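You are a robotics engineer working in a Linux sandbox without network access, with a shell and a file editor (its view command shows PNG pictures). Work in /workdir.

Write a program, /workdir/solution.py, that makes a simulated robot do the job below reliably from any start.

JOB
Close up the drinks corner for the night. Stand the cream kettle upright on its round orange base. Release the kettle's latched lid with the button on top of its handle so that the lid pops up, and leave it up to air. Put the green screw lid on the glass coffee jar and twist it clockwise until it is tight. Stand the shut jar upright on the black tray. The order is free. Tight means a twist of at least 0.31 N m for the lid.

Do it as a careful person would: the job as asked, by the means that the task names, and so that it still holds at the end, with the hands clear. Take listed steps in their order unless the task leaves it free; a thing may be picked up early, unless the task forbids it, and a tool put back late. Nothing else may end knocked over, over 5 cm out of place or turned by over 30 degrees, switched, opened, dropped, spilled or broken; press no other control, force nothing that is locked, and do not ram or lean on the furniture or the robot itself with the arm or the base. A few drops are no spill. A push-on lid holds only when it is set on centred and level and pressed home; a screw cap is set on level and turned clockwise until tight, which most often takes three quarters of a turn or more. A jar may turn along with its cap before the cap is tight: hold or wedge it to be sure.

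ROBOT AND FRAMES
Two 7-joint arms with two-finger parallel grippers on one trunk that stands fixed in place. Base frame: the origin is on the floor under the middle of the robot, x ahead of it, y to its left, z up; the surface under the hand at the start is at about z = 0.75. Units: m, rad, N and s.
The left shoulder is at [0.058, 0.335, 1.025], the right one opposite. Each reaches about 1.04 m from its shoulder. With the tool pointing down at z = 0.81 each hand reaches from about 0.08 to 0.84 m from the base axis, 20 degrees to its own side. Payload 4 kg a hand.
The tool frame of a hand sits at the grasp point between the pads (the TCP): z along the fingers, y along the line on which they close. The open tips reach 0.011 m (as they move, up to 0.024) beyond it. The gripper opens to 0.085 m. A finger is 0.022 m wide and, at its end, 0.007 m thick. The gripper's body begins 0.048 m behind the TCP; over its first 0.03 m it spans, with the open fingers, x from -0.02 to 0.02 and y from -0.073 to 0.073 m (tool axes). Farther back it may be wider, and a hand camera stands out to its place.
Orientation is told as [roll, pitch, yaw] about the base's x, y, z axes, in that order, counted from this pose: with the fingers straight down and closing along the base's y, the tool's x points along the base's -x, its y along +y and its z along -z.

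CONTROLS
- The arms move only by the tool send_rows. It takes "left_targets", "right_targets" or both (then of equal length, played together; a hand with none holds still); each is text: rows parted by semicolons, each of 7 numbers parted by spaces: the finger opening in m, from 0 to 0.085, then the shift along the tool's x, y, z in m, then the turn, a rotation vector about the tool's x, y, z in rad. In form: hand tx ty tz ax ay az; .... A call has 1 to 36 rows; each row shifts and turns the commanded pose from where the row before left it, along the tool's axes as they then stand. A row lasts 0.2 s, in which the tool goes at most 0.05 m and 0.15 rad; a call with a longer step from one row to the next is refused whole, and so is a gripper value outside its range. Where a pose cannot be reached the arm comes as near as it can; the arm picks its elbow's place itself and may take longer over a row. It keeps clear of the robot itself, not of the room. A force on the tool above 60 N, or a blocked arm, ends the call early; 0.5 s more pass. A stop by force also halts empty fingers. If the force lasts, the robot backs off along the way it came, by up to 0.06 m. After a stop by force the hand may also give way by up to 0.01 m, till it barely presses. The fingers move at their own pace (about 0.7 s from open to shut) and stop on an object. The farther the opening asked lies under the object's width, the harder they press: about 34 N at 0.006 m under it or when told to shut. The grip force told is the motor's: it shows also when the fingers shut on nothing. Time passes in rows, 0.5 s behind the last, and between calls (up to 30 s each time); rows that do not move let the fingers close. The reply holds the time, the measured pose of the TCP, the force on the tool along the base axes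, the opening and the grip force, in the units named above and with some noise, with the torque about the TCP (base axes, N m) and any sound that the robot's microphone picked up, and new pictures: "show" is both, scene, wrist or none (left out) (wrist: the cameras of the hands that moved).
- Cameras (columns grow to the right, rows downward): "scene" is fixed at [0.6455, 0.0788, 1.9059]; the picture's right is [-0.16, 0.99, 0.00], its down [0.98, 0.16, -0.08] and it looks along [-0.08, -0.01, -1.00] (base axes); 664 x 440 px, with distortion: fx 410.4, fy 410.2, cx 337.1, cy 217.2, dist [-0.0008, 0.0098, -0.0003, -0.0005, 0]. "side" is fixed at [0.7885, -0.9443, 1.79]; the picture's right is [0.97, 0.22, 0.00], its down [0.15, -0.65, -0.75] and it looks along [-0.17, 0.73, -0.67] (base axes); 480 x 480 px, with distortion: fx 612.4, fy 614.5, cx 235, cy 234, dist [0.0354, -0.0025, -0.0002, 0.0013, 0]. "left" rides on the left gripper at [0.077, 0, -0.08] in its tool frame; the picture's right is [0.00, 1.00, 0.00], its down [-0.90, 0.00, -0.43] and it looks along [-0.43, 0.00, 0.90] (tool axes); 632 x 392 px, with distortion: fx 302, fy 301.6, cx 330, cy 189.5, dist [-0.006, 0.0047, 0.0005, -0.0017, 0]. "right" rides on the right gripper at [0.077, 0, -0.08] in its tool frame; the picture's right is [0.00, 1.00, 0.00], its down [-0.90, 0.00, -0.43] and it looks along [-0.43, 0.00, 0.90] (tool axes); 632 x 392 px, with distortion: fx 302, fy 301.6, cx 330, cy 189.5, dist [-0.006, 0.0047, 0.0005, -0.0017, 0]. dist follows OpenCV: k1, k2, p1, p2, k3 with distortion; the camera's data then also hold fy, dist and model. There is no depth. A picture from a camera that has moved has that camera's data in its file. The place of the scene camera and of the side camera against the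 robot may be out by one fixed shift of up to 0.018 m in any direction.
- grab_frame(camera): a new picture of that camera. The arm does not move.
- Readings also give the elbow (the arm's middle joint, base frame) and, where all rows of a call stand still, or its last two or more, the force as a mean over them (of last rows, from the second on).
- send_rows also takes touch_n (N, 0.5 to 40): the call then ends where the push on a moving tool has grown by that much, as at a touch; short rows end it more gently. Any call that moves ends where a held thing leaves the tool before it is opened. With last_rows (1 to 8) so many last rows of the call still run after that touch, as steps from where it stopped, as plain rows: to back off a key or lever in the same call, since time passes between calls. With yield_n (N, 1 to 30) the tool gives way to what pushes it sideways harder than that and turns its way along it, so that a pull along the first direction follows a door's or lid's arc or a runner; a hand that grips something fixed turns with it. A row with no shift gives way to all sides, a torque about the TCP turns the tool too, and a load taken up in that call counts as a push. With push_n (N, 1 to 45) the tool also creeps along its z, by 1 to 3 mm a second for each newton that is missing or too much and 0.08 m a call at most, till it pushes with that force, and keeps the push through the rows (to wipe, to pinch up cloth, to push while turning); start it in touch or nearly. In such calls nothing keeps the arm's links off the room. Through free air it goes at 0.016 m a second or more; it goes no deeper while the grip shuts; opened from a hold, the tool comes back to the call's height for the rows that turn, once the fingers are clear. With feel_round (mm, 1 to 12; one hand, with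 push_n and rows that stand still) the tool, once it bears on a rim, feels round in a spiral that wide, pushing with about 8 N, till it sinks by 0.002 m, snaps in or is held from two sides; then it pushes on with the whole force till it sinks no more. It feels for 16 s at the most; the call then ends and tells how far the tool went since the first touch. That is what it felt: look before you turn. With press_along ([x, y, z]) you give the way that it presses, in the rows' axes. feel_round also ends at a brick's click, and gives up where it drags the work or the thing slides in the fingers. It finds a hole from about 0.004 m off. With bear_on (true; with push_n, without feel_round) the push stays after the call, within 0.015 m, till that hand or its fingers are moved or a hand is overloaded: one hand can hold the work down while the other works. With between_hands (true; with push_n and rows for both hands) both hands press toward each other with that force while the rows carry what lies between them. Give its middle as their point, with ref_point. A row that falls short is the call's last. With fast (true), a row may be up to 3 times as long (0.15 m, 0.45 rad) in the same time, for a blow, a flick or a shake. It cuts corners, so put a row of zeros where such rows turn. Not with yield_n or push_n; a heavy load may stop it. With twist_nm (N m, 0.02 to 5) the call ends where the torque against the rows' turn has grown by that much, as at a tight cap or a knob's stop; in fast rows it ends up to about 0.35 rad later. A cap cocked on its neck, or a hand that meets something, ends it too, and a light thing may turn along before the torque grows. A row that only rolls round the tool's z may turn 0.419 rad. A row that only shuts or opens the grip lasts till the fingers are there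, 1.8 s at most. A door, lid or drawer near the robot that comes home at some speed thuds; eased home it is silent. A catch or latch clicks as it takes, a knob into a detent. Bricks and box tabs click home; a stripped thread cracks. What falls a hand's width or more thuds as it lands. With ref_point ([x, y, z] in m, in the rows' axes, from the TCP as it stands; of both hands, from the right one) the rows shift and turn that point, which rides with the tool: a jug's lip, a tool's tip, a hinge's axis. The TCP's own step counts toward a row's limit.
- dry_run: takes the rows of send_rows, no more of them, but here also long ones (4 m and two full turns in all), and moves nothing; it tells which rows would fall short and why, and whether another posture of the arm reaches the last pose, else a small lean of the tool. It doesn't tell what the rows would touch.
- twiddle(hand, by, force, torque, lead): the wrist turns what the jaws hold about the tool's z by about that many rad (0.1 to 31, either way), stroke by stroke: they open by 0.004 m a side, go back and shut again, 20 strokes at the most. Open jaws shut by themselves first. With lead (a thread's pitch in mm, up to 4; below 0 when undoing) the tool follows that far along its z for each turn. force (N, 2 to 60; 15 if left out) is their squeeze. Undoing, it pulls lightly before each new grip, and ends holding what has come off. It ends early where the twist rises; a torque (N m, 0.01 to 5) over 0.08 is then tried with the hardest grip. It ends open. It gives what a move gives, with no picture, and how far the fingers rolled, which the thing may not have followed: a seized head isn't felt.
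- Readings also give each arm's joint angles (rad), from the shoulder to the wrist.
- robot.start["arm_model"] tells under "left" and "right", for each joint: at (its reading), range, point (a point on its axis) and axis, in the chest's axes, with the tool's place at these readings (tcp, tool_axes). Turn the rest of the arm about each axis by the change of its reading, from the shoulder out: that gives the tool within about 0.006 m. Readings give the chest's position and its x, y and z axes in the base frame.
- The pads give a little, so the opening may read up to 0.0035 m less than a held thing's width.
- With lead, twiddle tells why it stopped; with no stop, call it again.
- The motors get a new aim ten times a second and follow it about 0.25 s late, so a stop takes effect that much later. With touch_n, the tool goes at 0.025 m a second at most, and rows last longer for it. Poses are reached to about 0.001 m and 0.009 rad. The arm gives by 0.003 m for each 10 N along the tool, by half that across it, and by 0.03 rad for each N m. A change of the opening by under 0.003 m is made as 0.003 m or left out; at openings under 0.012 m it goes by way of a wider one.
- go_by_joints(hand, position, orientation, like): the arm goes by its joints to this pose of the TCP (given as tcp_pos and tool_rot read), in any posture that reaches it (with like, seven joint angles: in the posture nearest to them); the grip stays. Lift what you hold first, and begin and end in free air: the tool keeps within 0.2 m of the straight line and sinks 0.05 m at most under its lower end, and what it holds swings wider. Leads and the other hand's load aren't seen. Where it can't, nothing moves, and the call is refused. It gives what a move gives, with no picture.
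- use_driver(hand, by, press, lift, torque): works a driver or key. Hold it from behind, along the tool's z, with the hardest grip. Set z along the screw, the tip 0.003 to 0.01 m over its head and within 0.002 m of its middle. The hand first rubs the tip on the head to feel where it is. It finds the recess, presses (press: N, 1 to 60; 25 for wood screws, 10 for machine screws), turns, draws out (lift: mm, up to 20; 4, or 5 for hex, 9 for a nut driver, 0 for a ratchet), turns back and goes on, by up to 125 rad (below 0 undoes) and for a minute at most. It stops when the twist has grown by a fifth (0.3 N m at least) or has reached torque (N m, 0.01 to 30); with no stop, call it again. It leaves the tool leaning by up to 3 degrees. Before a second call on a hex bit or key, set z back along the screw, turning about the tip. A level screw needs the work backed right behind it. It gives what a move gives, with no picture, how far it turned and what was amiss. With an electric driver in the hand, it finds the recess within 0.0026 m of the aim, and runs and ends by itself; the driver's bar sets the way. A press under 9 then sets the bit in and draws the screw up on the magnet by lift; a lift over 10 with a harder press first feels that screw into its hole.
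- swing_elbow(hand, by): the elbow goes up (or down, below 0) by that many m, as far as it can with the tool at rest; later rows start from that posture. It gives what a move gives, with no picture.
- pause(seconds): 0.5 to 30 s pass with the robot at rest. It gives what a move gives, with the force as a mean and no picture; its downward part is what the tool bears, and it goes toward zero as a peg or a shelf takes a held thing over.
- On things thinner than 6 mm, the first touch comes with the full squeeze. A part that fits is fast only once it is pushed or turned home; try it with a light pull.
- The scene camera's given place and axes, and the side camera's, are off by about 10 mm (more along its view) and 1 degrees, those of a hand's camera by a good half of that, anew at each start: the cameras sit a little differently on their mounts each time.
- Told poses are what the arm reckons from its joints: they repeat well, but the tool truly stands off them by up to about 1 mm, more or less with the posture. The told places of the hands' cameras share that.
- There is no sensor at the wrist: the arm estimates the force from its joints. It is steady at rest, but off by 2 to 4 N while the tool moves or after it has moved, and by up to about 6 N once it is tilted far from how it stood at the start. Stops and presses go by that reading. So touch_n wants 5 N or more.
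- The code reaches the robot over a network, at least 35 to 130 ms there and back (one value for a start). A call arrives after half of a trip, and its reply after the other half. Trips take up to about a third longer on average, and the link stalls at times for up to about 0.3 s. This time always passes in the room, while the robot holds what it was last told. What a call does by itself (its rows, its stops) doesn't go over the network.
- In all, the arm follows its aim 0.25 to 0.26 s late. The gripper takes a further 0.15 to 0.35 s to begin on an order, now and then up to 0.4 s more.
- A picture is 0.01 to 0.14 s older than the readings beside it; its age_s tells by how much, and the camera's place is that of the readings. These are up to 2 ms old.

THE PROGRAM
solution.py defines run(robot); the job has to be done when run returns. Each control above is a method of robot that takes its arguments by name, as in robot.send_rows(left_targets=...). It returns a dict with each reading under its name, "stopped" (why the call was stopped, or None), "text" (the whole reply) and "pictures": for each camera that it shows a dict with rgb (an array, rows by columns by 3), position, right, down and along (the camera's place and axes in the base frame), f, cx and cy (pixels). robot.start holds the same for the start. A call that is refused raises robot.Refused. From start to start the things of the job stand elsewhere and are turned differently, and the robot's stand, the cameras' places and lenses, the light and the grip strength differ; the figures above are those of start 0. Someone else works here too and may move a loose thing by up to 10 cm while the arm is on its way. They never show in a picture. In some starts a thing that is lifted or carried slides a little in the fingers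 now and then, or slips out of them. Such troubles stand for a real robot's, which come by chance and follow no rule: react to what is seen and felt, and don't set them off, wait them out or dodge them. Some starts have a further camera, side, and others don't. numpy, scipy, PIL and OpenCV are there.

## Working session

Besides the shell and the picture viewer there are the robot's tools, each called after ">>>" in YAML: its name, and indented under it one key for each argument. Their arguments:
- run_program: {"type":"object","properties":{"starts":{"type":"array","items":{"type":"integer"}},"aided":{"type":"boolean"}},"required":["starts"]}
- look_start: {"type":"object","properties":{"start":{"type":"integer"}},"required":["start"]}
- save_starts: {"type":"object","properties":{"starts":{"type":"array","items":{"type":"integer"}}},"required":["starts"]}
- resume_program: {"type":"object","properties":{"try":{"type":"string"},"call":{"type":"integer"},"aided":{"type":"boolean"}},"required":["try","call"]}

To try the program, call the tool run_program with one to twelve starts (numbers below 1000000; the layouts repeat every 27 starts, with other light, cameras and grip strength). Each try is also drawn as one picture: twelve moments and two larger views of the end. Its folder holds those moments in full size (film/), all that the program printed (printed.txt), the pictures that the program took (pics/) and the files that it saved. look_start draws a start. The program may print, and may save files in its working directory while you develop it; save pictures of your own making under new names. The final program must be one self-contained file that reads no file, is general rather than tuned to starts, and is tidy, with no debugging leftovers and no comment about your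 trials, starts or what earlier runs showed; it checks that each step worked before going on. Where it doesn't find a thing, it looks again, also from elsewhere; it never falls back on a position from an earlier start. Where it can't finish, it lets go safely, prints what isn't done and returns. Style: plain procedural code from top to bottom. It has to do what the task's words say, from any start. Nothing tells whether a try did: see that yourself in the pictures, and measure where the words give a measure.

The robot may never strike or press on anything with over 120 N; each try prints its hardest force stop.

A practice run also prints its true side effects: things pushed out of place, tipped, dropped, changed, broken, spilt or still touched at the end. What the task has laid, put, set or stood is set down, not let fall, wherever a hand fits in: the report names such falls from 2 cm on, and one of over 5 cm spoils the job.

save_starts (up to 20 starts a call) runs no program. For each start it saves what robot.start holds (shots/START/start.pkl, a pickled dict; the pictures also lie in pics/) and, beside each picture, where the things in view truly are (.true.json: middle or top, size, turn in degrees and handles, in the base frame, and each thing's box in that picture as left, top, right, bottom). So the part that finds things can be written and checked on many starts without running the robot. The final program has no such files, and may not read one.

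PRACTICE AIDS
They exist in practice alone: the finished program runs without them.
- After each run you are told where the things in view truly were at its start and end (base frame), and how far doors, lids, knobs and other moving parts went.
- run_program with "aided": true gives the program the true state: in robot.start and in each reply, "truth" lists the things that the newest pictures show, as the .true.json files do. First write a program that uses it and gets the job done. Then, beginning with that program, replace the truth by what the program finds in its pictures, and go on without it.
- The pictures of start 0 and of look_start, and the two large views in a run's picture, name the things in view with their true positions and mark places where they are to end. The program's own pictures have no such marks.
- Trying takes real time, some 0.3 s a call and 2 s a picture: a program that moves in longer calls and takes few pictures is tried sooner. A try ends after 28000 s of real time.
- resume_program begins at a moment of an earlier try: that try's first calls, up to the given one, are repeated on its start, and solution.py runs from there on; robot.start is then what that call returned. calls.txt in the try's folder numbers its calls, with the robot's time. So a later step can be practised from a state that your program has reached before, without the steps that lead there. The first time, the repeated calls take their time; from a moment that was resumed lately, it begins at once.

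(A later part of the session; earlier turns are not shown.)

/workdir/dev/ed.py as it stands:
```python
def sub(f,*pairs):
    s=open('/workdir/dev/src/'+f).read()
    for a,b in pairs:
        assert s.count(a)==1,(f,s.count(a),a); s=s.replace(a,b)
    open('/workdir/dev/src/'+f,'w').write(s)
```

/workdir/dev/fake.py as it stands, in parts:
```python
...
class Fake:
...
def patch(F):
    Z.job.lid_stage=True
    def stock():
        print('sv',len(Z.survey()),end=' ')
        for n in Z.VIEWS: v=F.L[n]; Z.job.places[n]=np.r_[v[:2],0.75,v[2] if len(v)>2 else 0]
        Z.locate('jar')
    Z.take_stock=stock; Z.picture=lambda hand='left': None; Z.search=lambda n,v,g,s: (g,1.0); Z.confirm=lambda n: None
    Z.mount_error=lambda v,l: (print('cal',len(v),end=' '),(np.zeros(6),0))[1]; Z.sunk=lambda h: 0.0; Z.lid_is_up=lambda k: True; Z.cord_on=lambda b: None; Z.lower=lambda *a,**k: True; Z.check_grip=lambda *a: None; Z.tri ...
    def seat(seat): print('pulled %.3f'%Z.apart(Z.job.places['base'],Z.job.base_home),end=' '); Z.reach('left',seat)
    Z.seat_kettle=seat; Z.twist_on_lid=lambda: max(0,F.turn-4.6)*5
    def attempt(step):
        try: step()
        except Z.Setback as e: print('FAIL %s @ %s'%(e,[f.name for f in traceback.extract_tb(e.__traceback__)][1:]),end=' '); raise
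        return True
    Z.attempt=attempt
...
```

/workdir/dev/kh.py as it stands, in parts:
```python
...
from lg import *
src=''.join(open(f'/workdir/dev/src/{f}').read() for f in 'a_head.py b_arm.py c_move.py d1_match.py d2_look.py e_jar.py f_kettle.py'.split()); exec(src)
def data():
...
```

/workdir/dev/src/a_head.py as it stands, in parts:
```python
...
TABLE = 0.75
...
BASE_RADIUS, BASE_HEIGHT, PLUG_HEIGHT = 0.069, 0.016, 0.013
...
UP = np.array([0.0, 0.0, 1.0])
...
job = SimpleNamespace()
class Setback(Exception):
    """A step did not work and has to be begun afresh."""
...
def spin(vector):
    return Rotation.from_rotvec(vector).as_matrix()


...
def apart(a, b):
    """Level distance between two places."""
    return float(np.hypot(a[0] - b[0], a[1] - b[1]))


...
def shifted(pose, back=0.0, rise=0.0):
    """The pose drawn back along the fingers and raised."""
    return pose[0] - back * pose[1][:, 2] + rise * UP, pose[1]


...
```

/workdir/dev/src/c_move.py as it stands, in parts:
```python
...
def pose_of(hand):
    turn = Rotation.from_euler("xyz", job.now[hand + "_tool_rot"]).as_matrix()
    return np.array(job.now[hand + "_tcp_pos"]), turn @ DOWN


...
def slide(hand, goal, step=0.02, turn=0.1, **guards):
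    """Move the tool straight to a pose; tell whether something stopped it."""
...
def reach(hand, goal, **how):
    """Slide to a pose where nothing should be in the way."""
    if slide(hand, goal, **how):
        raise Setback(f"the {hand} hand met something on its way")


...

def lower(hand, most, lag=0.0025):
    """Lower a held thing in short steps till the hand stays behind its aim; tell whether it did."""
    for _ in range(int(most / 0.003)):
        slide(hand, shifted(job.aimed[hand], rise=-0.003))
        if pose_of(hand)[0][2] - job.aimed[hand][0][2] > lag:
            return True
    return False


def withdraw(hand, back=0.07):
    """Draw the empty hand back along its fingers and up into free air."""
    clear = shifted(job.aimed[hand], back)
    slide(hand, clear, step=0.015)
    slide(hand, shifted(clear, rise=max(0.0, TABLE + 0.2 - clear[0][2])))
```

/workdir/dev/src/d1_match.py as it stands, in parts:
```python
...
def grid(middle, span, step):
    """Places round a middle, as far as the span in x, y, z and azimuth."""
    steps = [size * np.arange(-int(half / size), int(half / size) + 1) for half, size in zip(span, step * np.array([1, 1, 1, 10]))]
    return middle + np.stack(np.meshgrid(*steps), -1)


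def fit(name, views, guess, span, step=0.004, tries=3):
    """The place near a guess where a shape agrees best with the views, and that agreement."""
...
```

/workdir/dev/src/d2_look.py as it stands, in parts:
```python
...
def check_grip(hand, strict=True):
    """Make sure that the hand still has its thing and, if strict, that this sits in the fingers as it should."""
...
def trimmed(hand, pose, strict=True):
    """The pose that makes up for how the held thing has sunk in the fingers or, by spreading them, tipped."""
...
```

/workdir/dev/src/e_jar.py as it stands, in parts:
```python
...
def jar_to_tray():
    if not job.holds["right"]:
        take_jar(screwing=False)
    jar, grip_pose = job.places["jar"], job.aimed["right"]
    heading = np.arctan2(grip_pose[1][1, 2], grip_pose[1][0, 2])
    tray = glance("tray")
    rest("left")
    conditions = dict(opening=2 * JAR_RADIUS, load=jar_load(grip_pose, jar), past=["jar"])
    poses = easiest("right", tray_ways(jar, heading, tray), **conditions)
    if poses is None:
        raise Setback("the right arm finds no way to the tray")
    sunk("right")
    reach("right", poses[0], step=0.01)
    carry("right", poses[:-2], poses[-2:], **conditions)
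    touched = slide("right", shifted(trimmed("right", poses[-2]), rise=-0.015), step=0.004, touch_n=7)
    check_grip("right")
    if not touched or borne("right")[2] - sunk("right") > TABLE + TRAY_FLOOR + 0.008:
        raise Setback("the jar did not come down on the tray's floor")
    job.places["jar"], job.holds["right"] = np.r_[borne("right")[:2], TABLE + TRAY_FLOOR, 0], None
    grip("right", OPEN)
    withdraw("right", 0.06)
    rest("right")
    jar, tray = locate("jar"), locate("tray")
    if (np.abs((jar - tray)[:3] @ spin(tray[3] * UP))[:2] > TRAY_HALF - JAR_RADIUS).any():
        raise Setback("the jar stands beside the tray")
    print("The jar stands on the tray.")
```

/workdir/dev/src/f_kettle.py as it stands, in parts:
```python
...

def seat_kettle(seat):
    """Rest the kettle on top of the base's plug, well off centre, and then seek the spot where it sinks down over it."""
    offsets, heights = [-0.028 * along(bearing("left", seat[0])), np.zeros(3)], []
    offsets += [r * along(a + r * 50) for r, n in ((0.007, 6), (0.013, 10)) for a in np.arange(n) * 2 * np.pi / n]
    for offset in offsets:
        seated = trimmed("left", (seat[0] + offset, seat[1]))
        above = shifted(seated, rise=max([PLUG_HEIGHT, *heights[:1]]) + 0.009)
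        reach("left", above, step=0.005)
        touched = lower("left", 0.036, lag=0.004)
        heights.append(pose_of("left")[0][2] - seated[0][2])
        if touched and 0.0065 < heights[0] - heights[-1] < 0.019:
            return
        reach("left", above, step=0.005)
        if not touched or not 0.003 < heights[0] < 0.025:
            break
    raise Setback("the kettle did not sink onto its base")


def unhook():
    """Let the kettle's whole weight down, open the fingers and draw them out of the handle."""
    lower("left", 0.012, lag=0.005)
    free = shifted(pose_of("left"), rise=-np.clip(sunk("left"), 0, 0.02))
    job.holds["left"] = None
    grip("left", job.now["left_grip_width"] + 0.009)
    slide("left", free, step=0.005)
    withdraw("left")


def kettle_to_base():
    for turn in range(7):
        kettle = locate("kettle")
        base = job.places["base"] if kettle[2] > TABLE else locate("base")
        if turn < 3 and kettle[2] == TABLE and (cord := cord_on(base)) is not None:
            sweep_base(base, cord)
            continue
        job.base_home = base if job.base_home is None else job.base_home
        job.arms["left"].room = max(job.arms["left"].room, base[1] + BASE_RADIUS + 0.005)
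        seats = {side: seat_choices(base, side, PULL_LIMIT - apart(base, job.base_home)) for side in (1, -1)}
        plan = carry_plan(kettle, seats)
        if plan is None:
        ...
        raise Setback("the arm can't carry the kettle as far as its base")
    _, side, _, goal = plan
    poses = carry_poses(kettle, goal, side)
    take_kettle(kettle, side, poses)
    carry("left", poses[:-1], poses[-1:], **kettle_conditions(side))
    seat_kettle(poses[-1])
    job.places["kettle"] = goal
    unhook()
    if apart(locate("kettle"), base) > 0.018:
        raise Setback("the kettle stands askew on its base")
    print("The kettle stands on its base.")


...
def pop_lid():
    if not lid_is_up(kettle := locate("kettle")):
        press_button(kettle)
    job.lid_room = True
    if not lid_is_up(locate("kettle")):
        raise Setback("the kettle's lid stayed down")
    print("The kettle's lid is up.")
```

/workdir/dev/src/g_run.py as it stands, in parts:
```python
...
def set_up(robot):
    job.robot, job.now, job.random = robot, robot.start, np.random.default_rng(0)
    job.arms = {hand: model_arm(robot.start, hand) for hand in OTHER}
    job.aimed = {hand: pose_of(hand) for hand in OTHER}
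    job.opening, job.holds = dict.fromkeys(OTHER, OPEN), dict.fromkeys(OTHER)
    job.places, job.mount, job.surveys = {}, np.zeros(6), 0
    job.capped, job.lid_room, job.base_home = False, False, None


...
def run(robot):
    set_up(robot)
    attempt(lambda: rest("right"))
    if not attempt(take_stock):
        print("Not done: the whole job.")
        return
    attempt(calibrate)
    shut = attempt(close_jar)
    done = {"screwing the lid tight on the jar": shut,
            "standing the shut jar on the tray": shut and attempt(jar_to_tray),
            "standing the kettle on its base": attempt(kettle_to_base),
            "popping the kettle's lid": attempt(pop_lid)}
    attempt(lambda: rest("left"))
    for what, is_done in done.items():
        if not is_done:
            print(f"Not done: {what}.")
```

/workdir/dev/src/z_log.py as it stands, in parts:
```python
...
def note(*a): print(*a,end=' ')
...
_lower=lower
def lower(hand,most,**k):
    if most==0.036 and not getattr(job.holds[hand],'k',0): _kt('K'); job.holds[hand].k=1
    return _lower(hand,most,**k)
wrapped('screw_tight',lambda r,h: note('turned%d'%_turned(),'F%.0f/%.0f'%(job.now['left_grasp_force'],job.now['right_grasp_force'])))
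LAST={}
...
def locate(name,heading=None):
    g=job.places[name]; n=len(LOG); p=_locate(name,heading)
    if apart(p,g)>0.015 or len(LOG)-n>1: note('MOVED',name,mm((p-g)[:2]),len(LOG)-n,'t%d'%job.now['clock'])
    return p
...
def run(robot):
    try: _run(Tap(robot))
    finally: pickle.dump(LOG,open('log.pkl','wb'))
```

```bash
cd /workdir; cp -r dev/src dev/src_v2; cat dev/ed.py; cat > tmp/e1.py <<'E'
import sys; sys.path.insert(0,'/workdir/dev')
from ed import sub
sub('c_move.py',('''def lower(hand, most, lag=0.0025):
    """Lower a held thing in short steps till the hand stays behind its aim; tell whether it did."""
    for _ in range(int(most / 0.003)):
        slide(hand, shifted(job.aimed[hand], rise=-0.003))
        if pose_of(hand)[0][2] - job.aimed[hand][0][2] > lag:
            return True
    return False
''','''def lower(hand, most, lag=0.004):
    """Lower the hand in short steps till it stays behind its aim or its load's leverage changes; tell whether it did."""
    free = np.array(job.now[hand + "_moment"])
    for _ in range(int(most / 0.003)):
        slide(hand, shifted(job.aimed[hand], rise=-0.003))
        if pose_of(hand)[0][2] - job.aimed[hand][0][2] > lag or np.linalg.norm((job.now[hand + "_moment"] - free)[:2]) > 0.45:
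            return True
    return False
'''))
s=open('/workdir/dev/src/f_kettle.py').read()
a=s.index('def seat_kettle'); b=s.index('def unhook')
s=s[:a]+'''def seat_kettle(seat):
    """Lower the kettle onto the base; where it lands on top of the plug, seek the spot where it sinks down over it."""
    turn = spin(np.arctan2(seat[1][1, 2], seat[1][0, 2]) * UP)
    offsets = grid(np.zeros(4), [0.011, 0.011, 0, 0], 0.005).reshape(-1, 4)[:, :3]
    for offset in sorted(offsets, key=lambda offset: np.hypot(offset[0] + 0.002, 1.5 * offset[1])):
        seated = trimmed("left", (seat[0] + turn @ offset, seat[1]))
        above = shifted(seated, rise=PLUG_HEIGHT + 0.009)
        reach("left", above, step=0.005)
        touched = lower("left", 0.036)
        check_grip("left", strict=False)
        height = pose_of("left")[0][2] - seated[0][2]
        if touched and -0.008 < height < 0.005:
            return
        reach("left", above, step=0.005)
        if height < 0:
            break
    raise Setback("the kettle did not sink onto its base")


'''+s[b:]
open('/workdir/dev/src/f_kettle.py','w').write(s)
sub('f_kettle.py',('''def kettle_to_base():
    for turn in range(7):
        kettle = locate("kettle")
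        base =''','''def find_kettle():
    """Locate the kettle, and tell its height from the size of its rim against that when first seen on the table."""
    kettle = locate("kettle")
    level = fit("kettle", [job.view], np.r_[kettle[:2], TABLE + 0.012, kettle[3]], [0.016, 0.016, 0.028, 0])[0][2]
    job.table_level = job.table_level or level
    levels = np.array([0, BASE_HEIGHT, BASE_HEIGHT + PLUG_HEIGHT])
    if apart(kettle, job.places["base"]) > BASE_RADIUS:
        levels = levels[:1]
    kettle[2] = TABLE + levels[np.abs(level - job.table_level - levels).argmin()]
    job.places["kettle"], _ = fit("kettle", [job.view], kettle, [0.008, 0.008, 0, 0])
    return job.places["kettle"]


def is_seated(kettle):
    return np.isclose(kettle[2], TABLE + BASE_HEIGHT) and apart(kettle, job.places["base"]) < 0.025


def kettle_to_base():
    for turn in range(7):
        kettle = find_kettle()
        if is_seated(kettle):
            return print("The kettle stands on its base.")
        base ='''),
('''    if apart(locate("kettle"), base) > 0.018:
''','''    if not is_seated(find_kettle()):
'''))
sub('g_run.py',('job.capped, job.lid_room, job.base_home = False, False, None','job.capped, job.lid_room, job.base_home, job.table_level = False, False, None, None'))
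E
python tmp/e1.py; sed -n '/^def kettle_to_base/,/^def lid_is_up/p' dev/src/f_kettle.py
```

```text
def sub(f,*pairs):
    s=open('/workdir/dev/src/'+f).read()
    for a,b in pairs:
        assert s.count(a)==1,(f,s.count(a),a); s=s.replace(a,b)
    open('/workdir/dev/src/'+f,'w').write(s)
def kettle_to_base():
    for turn in range(7):
        kettle = find_kettle()
        if is_seated(kettle):
            return print("The kettle stands on its base.")
        base = job.places["base"] if kettle[2] > TABLE else locate("base")
        if turn < 3 and kettle[2] == TABLE and (cord := cord_on(base)) is not None:
            sweep_base(base, cord)
            continue
        job.base_home = base if job.base_home is None else job.base_home
        job.arms["left"].room = max(job.arms["left"].room, base[1] + BASE_RADIUS + 0.005)
        seats = {side: seat_choices(base, side, PULL_LIMIT - apart(base, job.base_home)) for side in (1, -1)}
        plan = carry_plan(kettle, seats)
        if plan is None:
            turn_kettle(kettle, seats)
        elif plan[2] > 0:
            pull_base(base, min(plan[2] + 0.005, PULL_LIMIT - apart(base, job.base_home)))
        else:
            break
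    else:
        raise Setback("the arm can't carry the kettle as far as its base")
    _, side, _, goal = plan
    poses = carry_poses(kettle, goal, side)
    take_kettle(kettle, side, poses)
    carry("left", poses[:-1], poses[-1:], **kettle_conditions(side))
    seat_kettle(poses[-1])
    job.places["kettle"] = goal
    unhook()
    if not is_seated(find_kettle()):
        raise Setback("the kettle stands askew on its base")
    print("The kettle stands on its base.")


def lid_is_up(kettle):
```

```bash
cd /workdir; cat > tmp/e2.py <<'E'
import sys; sys.path.insert(0,'/workdir/dev')
from ed import sub
s=open('/workdir/dev/src/f_kettle.py').read()
a=s.index('def find_kettle'); b=s.index('def is_seated')
s=s[:a]+'''def find_kettle():
    """Locate the kettle; the size of its rim, against that first seen, tells whether it is on the table, base or plug."""
    kettle = locate("kettle")
    level = fit("kettle", [job.view], np.r_[kettle[:2], TABLE + 0.012, kettle[3]], [0.016, 0.016, 0.028, 0])[0][2]
    job.table_level = job.table_level or level
    rise = (level - job.table_level) * (apart(kettle, job.places["base"]) < BASE_RADIUS)
    kettle[2] = TABLE + BASE_HEIGHT * (rise > 0.009) + PLUG_HEIGHT * (rise > 0.0245)
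    job.places["kettle"], _ = fit("kettle", [job.view], kettle, [0.008, 0.008, 0, 0])
    return job.places["kettle"]


'''+s[b:]
open('/workdir/dev/src/f_kettle.py','w').write(s)
sub('f_kettle.py',('''            return print("The kettle stands on its base.")
''','''            return
'''),('''    print("The kettle stands on its base.")
''',''),('''    print("The kettle's lid is up.")
''',''))
sub('e_jar.py',('''    print("The jar stands on the tray.")
''',''))
sub('g_run.py',('''        if not is_done:
            print(f"Not done: {what}.")''','''        print(f"{'Done' if is_done else 'Not done'}: {what}.")'''))
sub('z_log.py',('''    return _lower(hand,most,**k)
''','''    m0=np.array(job.now[hand+'_moment']); STEPS.clear(); r=_lower(hand,most,**k)
    S=[(1000*(z-a),np.linalg.norm((m-m0)[:2])) for z,a,m in STEPS]
    if job.holds[hand] and job.holds[hand].name=='kettle': note('(%s|%s)'%('%.1f/%.2f'%tuple(np.max(S[:-3],0)) if len(S)>3 else '',' '.join('%.1f/%.2f'%x for x in S[-3:])))
    return r
STEPS=[]
_slide=slide
def slide(hand,*a,**k):
    r=_slide(hand,*a,**k); STEPS.append((pose_of(hand)[0][2],job.aimed[hand][0][2],np.array(job.now[hand+'_moment']))); return r
_fit=fit
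def fit(name,views,guess,span,*a,**k):
    r=_fit(name,views,guess,span,*a,**k)
    if name=='kettle' and span[2]: note('z%.0f'%(1000*(r[0][2]-TABLE)))
    return r
'''))
sub('z_log.py',('''    finally: pickle''','''    finally: print(); pickle'''))
E
python tmp/e2.py; sed -i 's/Z.confirm=lambda n: None/Z.confirm=lambda n: None; Z.find_kettle=lambda: Z.locate("kettle")/' dev/fake.py; dev/mk.sh; time python dev/fake.py 2,20,24,26; dev/mk.sh z_log.py; python -c "import solution"
```

```text
2 245s 124 calls cpu 5 sv 6 cal 6 pull_base pulled 0.025 Done: screwing the lid tight on the jar. Done: standing the shut jar on the tray. Done: standing the kettle on its base. Done: popping the kettle's lid. 
20 278s 137 calls cpu 3 sv 6 cal 7 turn_kettle pulled 0.000 Done: screwing the lid tight on the jar. Done: standing the shut jar on the tray. Done: standing the kettle on its base. Done: popping the kettle's lid. 
24 283s 153 calls cpu 5 sv 6 cal 7 turn_kettle pull_base pulled 0.035 Done: screwing the lid tight on the jar. Done: standing the shut jar on the tray. Done: standing the kettle on its base. Done: popping the kettle's lid. 
26 293s 143 calls cpu 4 sv 6 cal 7 turn_kettle pulled 0.000 Done: screwing the lid tight on the jar. Done: standing the shut jar on the tray. Done: standing the kettle on its base. Done: popping the kettle's lid. 
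real	0m16.721s
user	0m16.158s
sys	0m0.615s
```

>>> run_program:
  starts: [290,299,323,272,283,316]

```text
start 290: the program ran to its end; ended at 427 s after 239 calls; force stops 0; side effects: none; picture: runs/043_start290/film.png
truly, at the start (base frame, m): electric kettle middle [0.865, 0.197, 0.824], turned -177.0 degrees; kettle base top [0.912, 0.405, 0.766], turned -90.0 degrees; kettle lid middle [0.881, 0.198, 0.896], turned to 0.0 degrees (shut 0.0, open 80.0); coffee jar middle [0.336, 0.034, 0.804], turned -44.0 degrees; tea tray top [0.454, -0.204, 0.755], turned 24.0 degrees; lid middle [0.47, 0.2, 0.763], turned -90.0 degrees; mobile phone middle [0.663, 0.329, 0.755], turned -84.0 degrees; kettle lid button middle [0.809, 0.194, 0.898], slid to -0.0 (shut 0.0, open 0.003); earbud case lid middle [0.782, 0.396, 0.77], turned to -0.0 degrees (shut 0.0, open 100.0)
truly, at the end (base frame, m): electric kettle middle [0.897, 0.416, 0.84], turned 149.0 degrees; kettle base top [0.912, 0.406, 0.766], turned -90.0 degrees; kettle lid middle [0.87, 0.433, 0.973], turned to 80.0 degrees (shut 0.0, open 80.0); coffee jar middle [0.457, -0.205, 0.809], turned -49.0 degrees; tea tray top [0.454, -0.204, 0.755], turned 24.0 degrees; lid middle [0.457, -0.205, 0.854], turned 73.0 degrees; teaspoon middle [0.632, -0.678, 0.757], turned -2.0 degrees; cleaning cloth middle [0.745, -0.511, 0.755], its own corners [[0.597, -0.462, 0.751], [0.733, -0.645, 0.751], [0.876, -0.57, 0.754], [0.744, -0.392, 0.773]], 66% lying open; tea bag middle [0.597, -0.76, 0.76]; bamboo dish middle [0.66, -0.758, 0.757], turned -89.0 degrees; mobile phone middle [0.663, 0.329, 0.755], turned -84.0 degrees
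truly, parts that move: kettle lid turns from 0 (shut) to 80 (open) degrees: 0 at the start, 0 to 80 on the way, 80 at the end; kettle lid button slides from 0 (shut) to 3 (open) mm: -0 at the start, -0 to 3 on the way, -0 at the end; earbud case lid turns from 0 (shut) to 100 (open) degrees: -0 at the start, -0 to -0 on the way, -0 at the end; kettle switch turns from 0 (shut) to 14 (open) degrees: -0 at the start, -0 to -0 on the way, 0 at the end; top desk drawer slides from 0 (shut) to 360 (open) mm: 0 at the start, 0 to 0 on the way, 0 at the end; middle desk drawer slides from 0 (shut) to 360 (open) mm: 0 at the start, 0 to 0 on the way, 0 at the end
sv6 cal7/1.4 MOVED tray [20,57] 2 t96 REF REF feel6 turned270 F29/26 The lid is screwed on with 0.59 N m.
z-10 turn_kettle z-7 (0.1/0.27|0.5/0.10 3.1/0.28 5.1/0.55) low23 (2.1/0.41|1.1/0.24 3.6/0.38 6.4/0.43) low16 (|9.0/0.19) z11 Done: screwing the lid tight on the jar.
Done: standing the shut jar on the tray.
Done: standing the kettle on its base.
Done: popping the kettle's lid.

start 299: the program ran to its end; ended at 402 s after 220 calls; force stops 0; side effects: none; picture: runs/043_start299/film.png
truly, at the start (base frame, m): electric kettle middle [0.755, 0.231, 0.824], turned 158.0 degrees; kettle base top [0.967, 0.241, 0.766], turned 126.0 degrees; kettle lid middle [0.77, 0.225, 0.896], turned to 0.0 degrees (shut 0.0, open 80.0); coffee jar middle [0.521, 0.105, 0.804], turned 112.0 degrees; tea tray top [0.53, -0.129, 0.755], turned -93.0 degrees; desk light switch rocker middle [0.18, 0.534, 1.143], turned to 7.0 degrees (shut -7.0, open 7.0); kettle lid button middle [0.703, 0.252, 0.898], slid to -0.0 (shut 0.0, open 0.003); lid middle [0.47, 0.25, 0.763], turned -90.0 degrees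; leather tray middle [0.53, -0.129, 0.761], turned -93.0 degrees
truly, at the end (base frame, m): electric kettle middle [0.947, 0.255, 0.84], turned 120.0 degrees; kettle base top [0.955, 0.24, 0.766], turned 126.0 degrees; kettle lid middle [0.931, 0.283, 0.973], turned to 80.0 degrees (shut 0.0, open 80.0); coffee jar middle [0.526, -0.129, 0.809], turned 110.0 degrees; tea tray top [0.53, -0.129, 0.755], turned -93.0 degrees; teaspoon middle [0.632, -0.628, 0.757], turned -2.0 degrees; tea bag middle [0.597, -0.71, 0.76]; bamboo dish middle [0.66, -0.708, 0.757], turned -89.0 degrees; cleaning cloth middle [0.745, -0.461, 0.755], its own corners [[0.597, -0.412, 0.751], [0.733, -0.595, 0.751], [0.876, -0.52, 0.754], [0.744, -0.342, 0.773]], 66% lying open; lid middle [0.526, -0.129, 0.853], turned 41.0 degrees
truly, parts that move: kettle lid turns from 0 (shut) to 80 (open) degrees: 0 at the start, 0 to 80 on the way, 80 at the end; desk light switch rocker turns from -7 (shut) to 7 (open) degrees: 7 at the start, 7 to 7 on the way, 7 at the end; kettle lid button slides from 0 (shut) to 3 (open) mm: -0 at the start, -0 to 0.5 on the way, -0 at the end; kettle switch turns from 0 (shut) to 14 (open) degrees: -0 at the start, -0 to -0 on the way, 0 at the end; earbud case lid turns from 0 (shut) to 100 (open) degrees: -0 at the start, -0 to -0 on the way, -0 at the end
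sv6 cal7/1.0 turned273 F43/42 The lid is screwed on with 0.65 N m.
z0 pull_base z0 (0.6/0.40|1.1/0.29 3.9/0.24 6.6/0.17) low16 (|9.2/0.31) z16 Done: screwing the lid tight on the jar.
Done: standing the shut jar on the tray.
Done: standing the kettle on its base.
Done: popping the kettle's lid.

start 323: the program ran to its end; ended at 493 s after 293 calls; force stops 0; side effects: none; picture: runs/043_start323/film.png
truly, at the start (base frame, m): electric kettle middle [0.652, 0.145, 0.824], turned 85.0 degrees; kettle base top [0.918, 0.216, 0.766], turned 50.0 degrees; kettle lid middle [0.651, 0.129, 0.896], turned to 0.0 degrees (shut 0.0, open 80.0); coffee jar middle [0.336, -0.01, 0.804], turned -163.0 degrees; tea tray top [0.471, -0.23, 0.755], turned 91.0 degrees; leather tray middle [0.471, -0.23, 0.761], turned 91.0 degrees; desk light switch rocker middle [0.18, 0.484, 1.143], turned to 7.0 degrees (shut -7.0, open 7.0); kettle lid button middle [0.657, 0.201, 0.898], slid to -0.0 (shut 0.0, open 0.003); lid middle [0.47, 0.2, 0.763], turned -90.0 degrees
truly, at the end (base frame, m): electric kettle middle [0.909, 0.229, 0.84], turned 113.0 degrees; kettle base top [0.917, 0.216, 0.766], turned 49.0 degrees; kettle lid middle [0.897, 0.26, 0.973], turned to 80.0 degrees (shut 0.0, open 80.0); coffee jar middle [0.47, -0.231, 0.809], turned -174.0 degrees; tea tray top [0.471, -0.23, 0.755], turned 91.0 degrees; lid middle [0.47, -0.231, 0.854], turned 66.0 degrees; teaspoon middle [0.632, -0.678, 0.757], turned -2.0 degrees; cleaning cloth middle [0.745, -0.511, 0.755], its own corners [[0.597, -0.462, 0.751], [0.733, -0.645, 0.751], [0.876, -0.57, 0.754], [0.744, -0.392, 0.773]], 66% lying open; tea bag middle [0.597, -0.76, 0.76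]; kettle lid button middle [0.888, 0.281, 0.914], slid to -0.0 (shut 0.0, open 0.003); tea bag middle [0.66, -0.758, 0.76]; leather tray middle [0.471, -0.23, 0.761], turned 91.0 degrees; bamboo dish middle [0.66, -0.758, 0.757], turned -89.0 degrees; mobile phone middle [0.663, 0.329, 0.755], turned -84.0 degrees
truly, parts that move: kettle lid turns from 0 (shut) to 80 (open) degrees: 0 at the start, 0 to 80 on the way, 80 at the end; desk light switch rocker turns from -7 (shut) to 7 (open) degrees: 7 at the start, 7 to 7 on the way, 7 at the end; kettle lid button slides from 0 (shut) to 3 (open) mm: -0 at the start, -0 to 3 on the way, -0 at the end; kettle switch turns from 0 (shut) to 14 (open) degrees: -0 at the start, -0 to -0 on the way, 0 at the end; earbud case lid turns from 0 (shut) to 100 (open) degrees: -0 at the start, -0 to -0 on the way, -0 at the end; top desk drawer slides from 0 (shut) to 360 (open) mm: 0 at the start, 0 to 0 on the way, 0 at the end; middle desk drawer slides from 0 (shut) to 360 (open) mm: 0 at the start, 0 to 0 on the way, 0 at the end
sv6 cal7/0.8 MOVED tray [-11,29] 2 t103 REF REF turned273 F21/19 The lid is screwed on with 0.64 N m.
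z-2 sweep_base z-1 turn_kettle z-1 slid kettle [-2,-5,-8] slid kettle [0,-1,-6] (|0.6/0.15 -0.9/0.48) low28 (0.7/0.34|0.2/0.15 1.2/0.44 3.9/0.59) low15 (|6.6/0.18) z16 Done: screwing the lid tight on the jar.
Done: standing the shut jar on the tray.
Done: standing the kettle on its base.
Done: popping the kettle's lid.

start 272: the program ran to its end; ended at 750 s after 517 calls; force stops 0; side effects: none; picture: runs/043_start272/film.png
truly, at the start (base frame, m): electric kettle middle [0.755, 0.231, 0.824], turned 158.0 degrees; kettle base top [0.967, 0.241, 0.766], turned 126.0 degrees; kettle lid middle [0.77, 0.225, 0.896], turned to 0.0 degrees (shut 0.0, open 80.0); coffee jar middle [0.521, 0.105, 0.804], turned 112.0 degrees; tea tray top [0.53, -0.129, 0.755], turned -93.0 degrees; desk light switch rocker middle [0.18, 0.534, 1.143], turned to 7.0 degrees (shut -7.0, open 7.0); leather tray middle [0.53, -0.129, 0.761], turned -93.0 degrees
truly, at the end (base frame, m): electric kettle middle [0.932, 0.257, 0.84], turned 129.0 degrees; kettle base top [0.94, 0.244, 0.766], turned 124.0 degrees; kettle lid middle [0.911, 0.283, 0.973], turned to 80.0 degrees (shut 0.0, open 80.0); coffee jar middle [0.529, -0.133, 0.809], turned 112.0 degrees; tea tray top [0.53, -0.129, 0.755], turned -93.0 degrees; teaspoon middle [0.632, -0.628, 0.757], turned -2.0 degrees; tea bag middle [0.597, -0.71, 0.76]; tea bag middle [0.66, -0.708, 0.76]; bamboo dish middle [0.66, -0.708, 0.757], turned -89.0 degrees; cleaning cloth middle [0.745, -0.461, 0.755], its own corners [[0.597, -0.412, 0.751], [0.733, -0.595, 0.751], [0.876, -0.52, 0.754], [0.744, -0.342, 0.773]], 66% lying open; lid middle [0.529, -0.133, 0.854], turned 46.0 degrees; tea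 bag middle [0.723, -0.706, 0.76]; kettle lid button middle [0.896, 0.301, 0.914], slid to -0.0 (shut 0.0, open 0.003)
truly, parts that move: kettle lid turns from 0 (shut) to 80 (open) degrees: 0 at the start, 0 to 80 on the way, 80 at the end; desk light switch rocker turns from -7 (shut) to 7 (open) degrees: 7 at the start, 7 to 7 on the way, 7 at the end; kettle lid button slides from 0 (shut) to 3 (open) mm: -0 at the start, -0 to 0.5 on the way, -0 at the end; kettle switch turns from 0 (shut) to 14 (open) degrees: -0 at the start, -0 to -0 on the way, 0 at the end; earbud case lid turns from 0 (shut) to 100 (open) degrees: -0 at the start, -0 to -0 on the way, -0 at the end; top desk drawer slides from 0 (shut) to 360 (open) mm: 0 at the start, 0 to 0 on the way, 0 at the end
sv6 sv6 MOVED jar [-106,338] 9 t92 cal7/0.6 feel6 turned267 F34/33 The lid is screwed on with 0.66 N m.
z-3 pull_base z-2 slid kettle [6,-4,-8] slid kettle [-2,2,-6] (0.8/0.17|0.9/0.05 3.3/0.20 4.5/0.38) low21 (-0.1/0.30|0.1/0.30 0.6/0.31 3.0/0.47) low22 (0.4/0.36|1.1/0.32 3.5/0.32 5.6/0.54) low25 (0.1/0.25|0.2/0.19 2.2/0.28 4.7/0.37) low27 (0.4/0.22|1.3/0.42 2.6/0.25 4.4/0.49) low21 (1.1/0.24|1.6/0.14 3.6/0.22 5.9/0.43) low28 (1.2/0.23|1.2/0.28 3.6/0.16 5.9/0.22) low28 (1.7/0.30|0.7/0.31 2.6/0.14 4.6/0.20) low21 (1.8/0.06|1.5/0.11 2.4/0.25 4.9/0.55) low27 (0.9/0.21|1.8/0.07 3.8/0.37 6.3/0.50) low26 (0.5/0.23|1.1/0.02 1.7/0.28 4.1/0.45) low29 (1.8/0.29|1.8/0.35 3.7/0.35 5.7/0.64) low28 (1.0/0.39|0.9/0.12 1.9/0.02 4.5/0.32) low27 (1.3/0.37|1.3/0.23 1.8/0.34 4.4/0.38) low30 (1.6/0.16|1.5/0.19 1.9/0.16 4.4/0.16) low27 (0.9/0.08|0.9/0.17 3.2/0.31 5.8/0.39) low31 (1.1/0.28|1.8/0.24 2.9/0.36 4.6/0.58) low24 (|1.3/0.10 1.7/0.41 4.1/0.33) low32 (2.1/0.16|1.8/0.15 3.2/0.11 5.3/0.12) low28 (2.0/0.17|1.2/0.35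 2.9/0.07 5.3/0.13) low31 (2.1/0.17|1.5/0.08 2.1/0.08 4.1/0.28) low26 (|2.1/0.21 2.1/0.18 4.3/0.32) low33 (3.0/0.12|3.2/0.19 3.6/0.12 5.6/0.31) low28 (2.8/0.26|2.5/0.13 3.4/0.23 5.4/0.21) low31 (2.3/0.22|2.2/0.26 2.4/0.17 4.2/0.25) low26 Setback: the kettle did not sink onto its base.
  at t591 pic87 ['kettle_to_base', 'seat_kettle'] None
slid kettle [-7,8,-5] slid kettle [0,0,-8] retrace (|-0.3/0.16 -0.1/0.21 1.0/0.53) low7 (|2.7/0.10 2.8/0.39 4.9/0.66) z-1 (0.2/0.14|1.3/0.28 3.5/0.44 5.7/0.62) low25 (3.7/0.27|0.8/0.21 3.7/0.25 6.4/0.37) low16 (|9.3/0.06) z13 Done: screwing the lid tight on the jar.
Done: standing the shut jar on the tray.
Done: standing the kettle on its base.
Done: popping the kettle's lid.

start 283: the program ran to its end; ended at 435 s after 244 calls; force stops 0; side effects: none; picture: runs/043_start283/film.png
truly, at the start (base frame, m): electric kettle middle [0.647, 0.227, 0.824], turned 170.0 degrees; kettle base top [0.862, 0.455, 0.766], turned -90.0 degrees; kettle lid middle [0.663, 0.224, 0.896], turned to 0.0 degrees (shut 0.0, open 80.0); coffee jar middle [0.302, 0.086, 0.804], turned -40.0 degrees; tea tray top [0.456, -0.11, 0.755], turned 1.0 degrees; desk light switch rocker middle [0.13, 0.534, 1.143], turned to 7.0 degrees (shut -7.0, open 7.0); kettle lid button middle [0.592, 0.237, 0.898], slid to -0.0 (shut 0.0, open 0.003); leather tray middle [0.456, -0.11, 0.761], turned 1.0 degrees; lid middle [0.42, 0.25, 0.763], turned -90.0 degrees
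truly, at the end (base frame, m): electric kettle middle [0.848, 0.463, 0.84], turned 159.0 degrees; kettle base top [0.862, 0.455, 0.766], turned -90.0 degrees; kettle lid middle [0.817, 0.475, 0.973], turned to 80.0 degrees (shut 0.0, open 80.0); coffee jar middle [0.454, -0.112, 0.809], turned -41.0 degrees; tea tray top [0.456, -0.11, 0.755], turned 1.0 degrees; teaspoon middle [0.582, -0.628, 0.757], turned -2.0 degrees; tea bag middle [0.547, -0.71, 0.76]; cleaning cloth middle [0.695, -0.461, 0.755], its own corners [[0.547, -0.412, 0.751], [0.683, -0.595, 0.751], [0.826, -0.52, 0.754], [0.694, -0.342, 0.773]], 66% lying open; tea bag middle [0.61, -0.708, 0.76]; bamboo dish middle [0.61, -0.708, 0.757], turned -89.0 degrees; lid middle [0.454, -0.112, 0.853], turned 71.0 degrees; stoneware cup middle [0.769, 0.075, 0.785], turned 44.0 degrees; mobile phone middle [0.613, 0.379, 0.755], turned -84.0 degrees
truly, parts that move: kettle lid turns from 0 (shut) to 80 (open) degrees: 0 at the start, 0 to 80 on the way, 80 at the end; desk light switch rocker turns from -7 (shut) to 7 (open) degrees: 7 at the start, 7 to 7 on the way, 7 at the end; kettle lid button slides from 0 (shut) to 3 (open) mm: -0 at the start, -0 to 3 on the way, -0 at the end; kettle switch turns from 0 (shut) to 14 (open) degrees: -0 at the start, -0 to -0 on the way, 0 at the end; earbud case lid turns from 0 (shut) to 100 (open) degrees: -0 at the start, -0 to -0 on the way, -0 at the end; top desk drawer slides from 0 (shut) to 360 (open) mm: 0 at the start, 0 to 0 on the way, 0 at the end; middle desk drawer slides from 0 (shut) to 360 (open) mm: 0 at the start, 0 to 0 on the way, 0 at the end
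sv6 cal6/0.7 REF REF feel6 turned273 F40/40 The lid is screwed on with 0.76 N m.
z-9 (1.3/0.25|1.3/0.22 3.9/0.32 6.6/0.32) low15 (|9.4/0.09) z7 Done: screwing the lid tight on the jar.
Done: standing the shut jar on the tray.
Done: standing the kettle on its base.
Done: popping the kettle's lid.

start 316: the program ran to its end; ended at 407 s after 243 calls; force stops 0; side effects: none; picture: runs/043_start316/film.png
truly, at the start (base frame, m): electric kettle middle [0.679, 0.151, 0.824], turned -97.0 degrees; kettle base top [0.912, 0.405, 0.766], turned -90.0 degrees; kettle lid middle [0.681, 0.168, 0.896], turned to 0.0 degrees (shut 0.0, open 80.0); coffee jar middle [0.547, 0.108, 0.804], turned 106.0 degrees; tea tray top [0.512, -0.196, 0.755], turned 97.0 degrees; desk light switch rocker middle [0.18, 0.484, 1.143], turned to 7.0 degrees (shut -7.0, open 7.0); lid middle [0.47, 0.2, 0.763], turned -90.0 degrees; kettle lid button middle [0.672, 0.096, 0.898], slid to -0.0 (shut 0.0, open 0.003); leather tray middle [0.512, -0.196, 0.761], turned 97.0 degrees
truly, at the end (base frame, m): electric kettle middle [0.915, 0.389, 0.84], turned -87.0 degrees; kettle base top [0.912, 0.405, 0.766], turned -90.0 degrees; kettle lid middle [0.917, 0.356, 0.973], turned to 80.0 degrees (shut 0.0, open 80.0); coffee jar middle [0.516, -0.197, 0.809], turned 105.0 degrees; tea tray top [0.512, -0.196, 0.755], turned 97.0 degrees; lid middle [0.516, -0.197, 0.854], turned 35.0 degrees; teaspoon middle [0.632, -0.678, 0.757], turned -2.0 degrees; cleaning cloth middle [0.745, -0.511, 0.755], its own corners [[0.597, -0.462, 0.751], [0.733, -0.645, 0.751], [0.876, -0.57, 0.754], [0.744, -0.392, 0.773]], 66% lying open; tea bag middle [0.597,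 -0.76, 0.76]; tea bag middle [0.66, -0.758, 0.76]; mobile phone middle [0.663, 0.329, 0.755], turned -84.0 degrees; bamboo dish middle [0.66, -0.758, 0.757], turned -89.0 degrees
truly, parts that move: kettle lid turns from 0 (shut) to 80 (open) degrees: 0 at the start, 0 to 80 on the way, 80 at the end; desk light switch rocker turns from -7 (shut) to 7 (open) degrees: 7 at the start, 7 to 7 on the way, 7 at the end; kettle lid button slides from 0 (shut) to 3 (open) mm: -0 at the start, -0 to 0.4 on the way, -0 at the end; kettle switch turns from 0 (shut) to 14 (open) degrees: -0 at the start, -0 to -0 on the way, 0 at the end; earbud case lid turns from 0 (shut) to 100 (open) degrees: -0 at the start, -0 to -0 on the way, -0 at the end; top desk drawer slides from 0 (shut) to 360 (open) mm: 0 at the start, 0 to 0 on the way, 0 at the end; middle desk drawer slides from 0 (shut) to 360 (open) mm: 0 at the start, 0 to 0 on the way, 0 at the end
sv6 cal7/1.0 MOVED tray [-5,63] 2 t92 turned263 F38/37 The lid is screwed on with 0.69 N m.
REF REF z-6 (-0.4/0.11|0.3/0.05 1.8/0.30 4.5/0.40) low27 (1.2/0.11|1.0/0.15 2.0/0.23 4.1/0.47) low24 (1.0/0.09|0.6/0.09 1.9/0.14 4.4/0.24) low27 (1.7/0.04|1.1/0.15 1.8/0.10 4.2/0.28) low27 (1.4/0.12|1.1/0.14 1.8/0.25 4.4/0.33) low27 (1.4/0.23|1.5/0.23 4.0/0.13 6.6/0.23) low14 (|9.4/0.11) z13 Done: screwing the lid tight on the jar.
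Done: standing the shut jar on the tray.
Done: standing the kettle on its base.
Done: popping the kettle's lid.
```

```bash
cd /workdir; cat > tmp/e3.py <<'E'
import sys; sys.path.insert(0,'/workdir/dev')
from ed import sub
sub('c_move.py',('''        if pose_of(hand)[0][2] - job.aimed[hand][0][2] > lag or np.linalg.norm((job.now[hand + "_moment"] - free)[:2]) > 0.45:
''','''        eased = np.linalg.norm((job.now[hand + "_moment"] - free)[:2]) > 0.45
        if pose_of(hand)[0][2] - job.aimed[hand][0][2] > (0.0015 if eased else lag):
'''),('''"""Lower the hand in short steps till it stays behind its aim or its load's leverage changes; tell whether it did."""''',
'''"""Lower the hand in short steps till it stays behind its aim, or less so but is eased of its load's leverage."""'''),
('''            return True
    return False


def withdraw''','''            return


def withdraw'''))
s=open('/workdir/dev/src/f_kettle.py').read()
a=s.index('def seat_kettle'); b=s.index('def unhook')
s=s[:a]+'''def seat_kettle(seat):
    """Lower the kettle onto the base; where it lands on top of the plug, seek the spot where it sinks down over it."""
    turn = spin(np.arctan2(seat[1][1, 2], seat[1][0, 2]) * UP)
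    offsets = grid(np.zeros(4), [0.011, 0.011, 0, 0], 0.005).reshape(-1, 4)[:, :3]
    offsets = sorted(offsets, key=lambda offset: np.hypot(offset[0] + 0.002, 1.5 * offset[1]))
    for offset, tolerance in [(offset, 0.0045) for offset in offsets[:8]] + [(offset, 0.0065) for offset in offsets[:19]]:
        seated = trimmed("left", (seat[0] + turn @ offset, seat[1]))
        above = shifted(seated, rise=PLUG_HEIGHT + 0.009)
        reach("left", above, step=0.005)
        lower("left", 0.036)
        check_grip("left", strict=False)
        height = pose_of("left")[0][2] - seated[0][2]
        if -0.008 < height < tolerance:
            return
        reach("left", above, step=0.005)
        if height < 0:
            break
    raise Setback("the kettle did not sink onto its base")


'''+s[b:]
open('/workdir/dev/src/f_kettle.py','w').write(s)
sub('z_log.py',("""'(%s|%s)'%('%.1f/%.2f'%tuple(np.max(S[:-3],0)) if len(S)>3 else '',' '.join('%.1f/%.2f'%x for x in S[-3:]))""","""'(%.1f/%.2f)'%S[-1]"""))
E
python tmp/e3.py; grep -n "lower(" dev/src/[a-g]*; dev/mk.sh z_log.py; python -c "import solution"; cat dev/src/b_arm.py
```

```text
dev/src/c_move.py:124:def lower(hand, most, lag=0.004):
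dev/src/f_kettle.py:157:    lower("left", 0.018, lag=0.0015)
dev/src/f_kettle.py:192:        lower("left", 0.036)
dev/src/f_kettle.py:205:    lower("left", 0.012, lag=0.005)
dev/src/g_run.py:30:        lower(hand, job.aimed[hand][0][2] - held.pose[0][2] + 0.015)
# ---------------------------------------------------------------- arm postures

def chain(arm, q):
    """TCP, tool axes, joint points and joint axes for each row of joint angles."""
    angle = (np.atleast_2d(q) - arm.at)[..., None, None]
    turns = np.eye(3) + np.sin(angle) * arm.cross + (1 - np.cos(angle)) * (arm.cross @ arm.cross)
    R, shift, points, axes = np.tile(np.eye(3), (len(turns), 1, 1)), 0.0, [], []
    for i in range(7):
        points.append(R @ arm.point[i] + shift)
        axes.append(R @ arm.axis[i])
        R = R @ turns[:, i]
        shift = points[i] - R @ arm.point[i]
    return R @ arm.tcp + shift, R @ arm.tool, np.stack(points, 1), np.stack(axes, 1)


def model_arm(start, hand):
    told, chest, origin = start["arm_model"][hand], np.array(start["chest axes"]).T, start["chest position"]
    axis = unit(np.array(told["axis"]) @ chest.T)
    arm = SimpleNamespace(at=np.array(told["at"]), range=np.array(told["range"]), axis=axis,
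                          cross=np.cross(np.eye(3), axis[:, None]), point=told["point"] @ chest.T + origin,
                          tcp=chest @ told["tcp"] + origin, tool=chest @ np.array(told["tool_axes"]).T)
    tcp, arm.upright, points, axes = (v[0] for v in chain(arm, np.zeros(7)))
    arm.sign, arm.side = np.sign(axes.sum(1)), np.sign(points[0, 1])
    arm.shoulder = np.r_[points[0, :2], points[1, 2]]
    arm.lengths = np.diff([*points[[1, 3, 5], 2], tcp[2]])
    arm.room = abs(arm.shoulder[1]) + (0.135 if hand == "left" else 0.37)
    return arm


def zyz_angles(M, flip):
    return np.stack([np.arctan2(flip * M[:, 1, 2], flip * M[:, 0, 2]), flip * np.arccos(M[:, 2, 2].clip(-1, 1)),
                     np.arctan2(flip * M[:, 2, 1], -flip * M[:, 2, 0])], 1)


def postures(arm, p, R, swivel, flip):
    """Joint angles for poses, with the elbow swung inward by swivel and the wrist bent either way."""
    upper, fore, hand = arm.lengths
    line = p - hand * R[:, :, 2] - arm.shoulder
    far = np.linalg.norm(line, axis=1, keepdims=True).clip(0.2, upper + fore - 0.002)
    line = unit(line)
    top = unit(UP - line * line[:, 2:])
    out = np.cos(swivel)[:, None] * top + arm.side * np.sin(swivel)[:, None] * np.cross(line, top)
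    foot = (upper ** 2 - fore ** 2 + far ** 2) / (2 * far)
    u = unit(foot * line + np.sqrt(upper ** 2 - foot ** 2) * out)
    v = unit(far * line - upper * u)
    w = unit(np.cross(u, v))
    q = arm.sign * np.column_stack([zyz_angles(np.stack([np.cross(w, u), w, u], 2), 1), np.arccos((u * v).sum(1)),
                                    zyz_angles(np.stack([np.cross(w, v), w, v], 1) @ R @ arm.upright.T, flip)])
    for _ in range(4):
        tcp, axes, points, joint_axes = chain(arm, q)
        J = np.concatenate([np.cross(joint_axes, tcp[:, None] - points), joint_axes], 2)
        miss = np.concatenate([p - tcp, 0.5 * np.cross(axes, R, axis=1).sum(2)], 1)
        q = q + (J @ np.linalg.solve(J.transpose(0, 2, 1) @ J + 1e-4 * np.eye(6), miss[..., None]))[..., 0]
    return wrap(q), np.abs(miss).max(1) < 0.001


def shoulder_torque(arm, q, load):
    """What the arm's own weight and the load ask of the joint that lifts the upper arm."""
    tcp, axes, points, joint_axes = chain(arm, q)
    shoulder, elbow, wrist = points[:, 1], points[:, 3], points[:, 5]
    moment = 48.8 * (elbow - shoulder) + 29.3 * (wrist - elbow) + 10.0 * (tcp - wrist)
    moment = moment + load.weight * (tcp + axes @ load.middle - shoulder)
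    return np.abs((joint_axes[:, 1] * np.cross(moment, UP)).sum(1))


def balls(arm, q, opening, load=None):
    """Centres and radii of balls that cover the arm (the first eight), the hand and its load."""
    tcp, axes, points, _ = chain(arm, q)
    shoulder, elbow, wrist = points[:, 1], points[:, 3], points[:, 5]
    links = [a + t * (b - a) for a, b, ts in ((shoulder, elbow, (0.33, 0.67, 1)), (elbow, wrist, (0.33, 0.67, 1)),
                                              (wrist, tcp, (0.27, 0.52))) for t in ts]
    finger = [(0.004 + 0.5 * opening, 0.008, 0.014), (0.024 + 0.38 * opening, -0.035, 0.018),
              (0.045 + 0.1 * opening, -0.068, 0.02)]
    hand = [(0, side * y, z, r) for y, z, r in finger for side in (1, -1)]
    hand += [(0, 0, -0.085, 0.035), (0.079, 0, -0.096, 0.027), (-0.04, 0, -0.1, 0.022)]
    hand = np.array(hand + ([(*load.middle, load.radius)] if load else []))
    centres = np.concatenate([np.stack(links, 1), tcp[:, None] + hand[:, :3] @ axes.transpose(0, 2, 1)], 1)
    return centres, np.r_[[0.052] * 6, 0.047, 0.042, hand[:, 3]]


def posts(past):
    """Upright cylinders (x, y, radius, top) round the robot's mast and the things seen, but for those past."""
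    found = [(-0.1, 0.0, 0.13, 2.0)]
    for name, place in job.places.items():
        if name == "kettle" and name not in past:
            top = place[2] + KETTLE_HEIGHT
            found += [(*place[:2], KETTLE_RADIUS + 0.004, top + job.lid_room * 0.1),
                      (*(place[:3] + 0.085 * along(place[3]))[:2], 0.02, top)]
        if name == "jar" and name not in past:
            found.append((*place[:2], JAR_RADIUS, place[2] + SHUT_HEIGHT))
    return found


def clearance(hand, q, opening, load=None, past=(), other=None, at_work=True):
    """The least gap to the wall, the table's things and the other arm; at work the hand may come low."""
    arm = job.arms[hand]
    centres, radii = balls(arm, q, opening, load)
    link = np.arange(len(radii)) < 6
    gap = np.minimum(arm.room - arm.side * centres[..., 1], centres[..., 0] + 0.12) - radii
    gap = np.minimum(gap, centres[..., 2] - radii - TABLE - np.where(link | (not at_work), CLUTTER - 0.02, -0.05))
    for x, y, radius, top in posts(past):
        aside = np.hypot(centres[..., 0] - x, centres[..., 1] - y) - radius
        gap = np.minimum(gap, np.hypot(aside.clip(0), (centres[..., 2] - top).clip(0)) - radii)
    others, their_radii = balls(job.arms[OTHER[hand]], joints(OTHER[hand]) if other is None else other,
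                                job.now[OTHER[hand] + "_grip_width"])
    for theirs in others:
        gaps = np.linalg.norm(centres[:, :, None] - theirs, axis=3) - radii[:, None] - their_radii - 0.01
        if "jar" in past:
            gaps[:, 7:, 7:] = np.inf
        gap = np.minimum(gap, gaps.min(2))
    return gap.min(1)


def routes(hand, poses, opening=OPEN, load=None, past=(), other=None):
    """Ways through the poses as (strain, a row of joint angles for each pose), the easiest first."""
    arm = job.arms[hand]
    swivel, flip = (g.ravel() for g in np.meshgrid(np.radians(np.arange(-60, 111, 7.5)), (1, -1)))
    p, R = (np.repeat(part, len(swivel), 0) for part in zip(*poses))
    q, reached = postures(arm, p, R, np.tile(swivel, len(poses)), np.tile(flip, len(poses)))
    slack = np.minimum(q - arm.range[:, 0], arm.range[:, 1] - q).min(1)
    gap = clearance(hand, q, opening, load, past, other)
    spare = SHOULDER_LIMIT - shoulder_torque(arm, q, load) if load else np.full(len(q), np.inf)
    strain = (4 * (0.5 - np.abs(q[:, 5])).clip(0) + 2 * (0.3 - np.abs(q[:, 1])).clip(0) + 2 * (0.5 - slack).clip(0)
              + 20 * (0.04 - gap).clip(0) + 0.4 * (2.5 - spare).clip(0) + 0.1 * np.tile(swivel, len(poses)) ** 2)
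    bent = (q[:, 3] > 0.35) & (np.abs(q[:, 5]) > (0.35 if load and load.weight > 5 else 0.2))
    usable = reached & bent & (slack > 0.1) & (gap > 0) & (spare > 0)
    q, strain = q.reshape(len(poses), -1, 7), np.where(usable, strain, np.inf).reshape(len(poses), -1)
    total, onward = strain[-1], []
    for i in range(len(poses) - 2, -1, -1):
        step = np.abs(q[i][:, None] - q[i + 1]).max(2)
        ahead = np.where(step < 0.7, 3 * step ** 2, np.inf) + total
        onward.insert(0, ahead.argmin(1))
        total = strain[i] + ahead.min(1)
    found = []
    for first in np.argsort(total)[:np.isfinite(total).sum()]:
        picks = [first]
        for choice in onward:
            picks.append(choice[picks[-1]])
        found.append((total[first] / len(poses), q[np.arange(len(poses)), picks]))
    return found


def easiest(hand, choices, **conditions):
    """Of choices (penalty, poses), the poses that strain the arm least; None if it can do none."""
    rated = [(penalty + found[0][0], i) for i, (penalty, poses) in enumerate(choices)
             if (found := routes(hand, poses, **conditions))]
    return choices[min(rated)[1]][1] if rated else None
```

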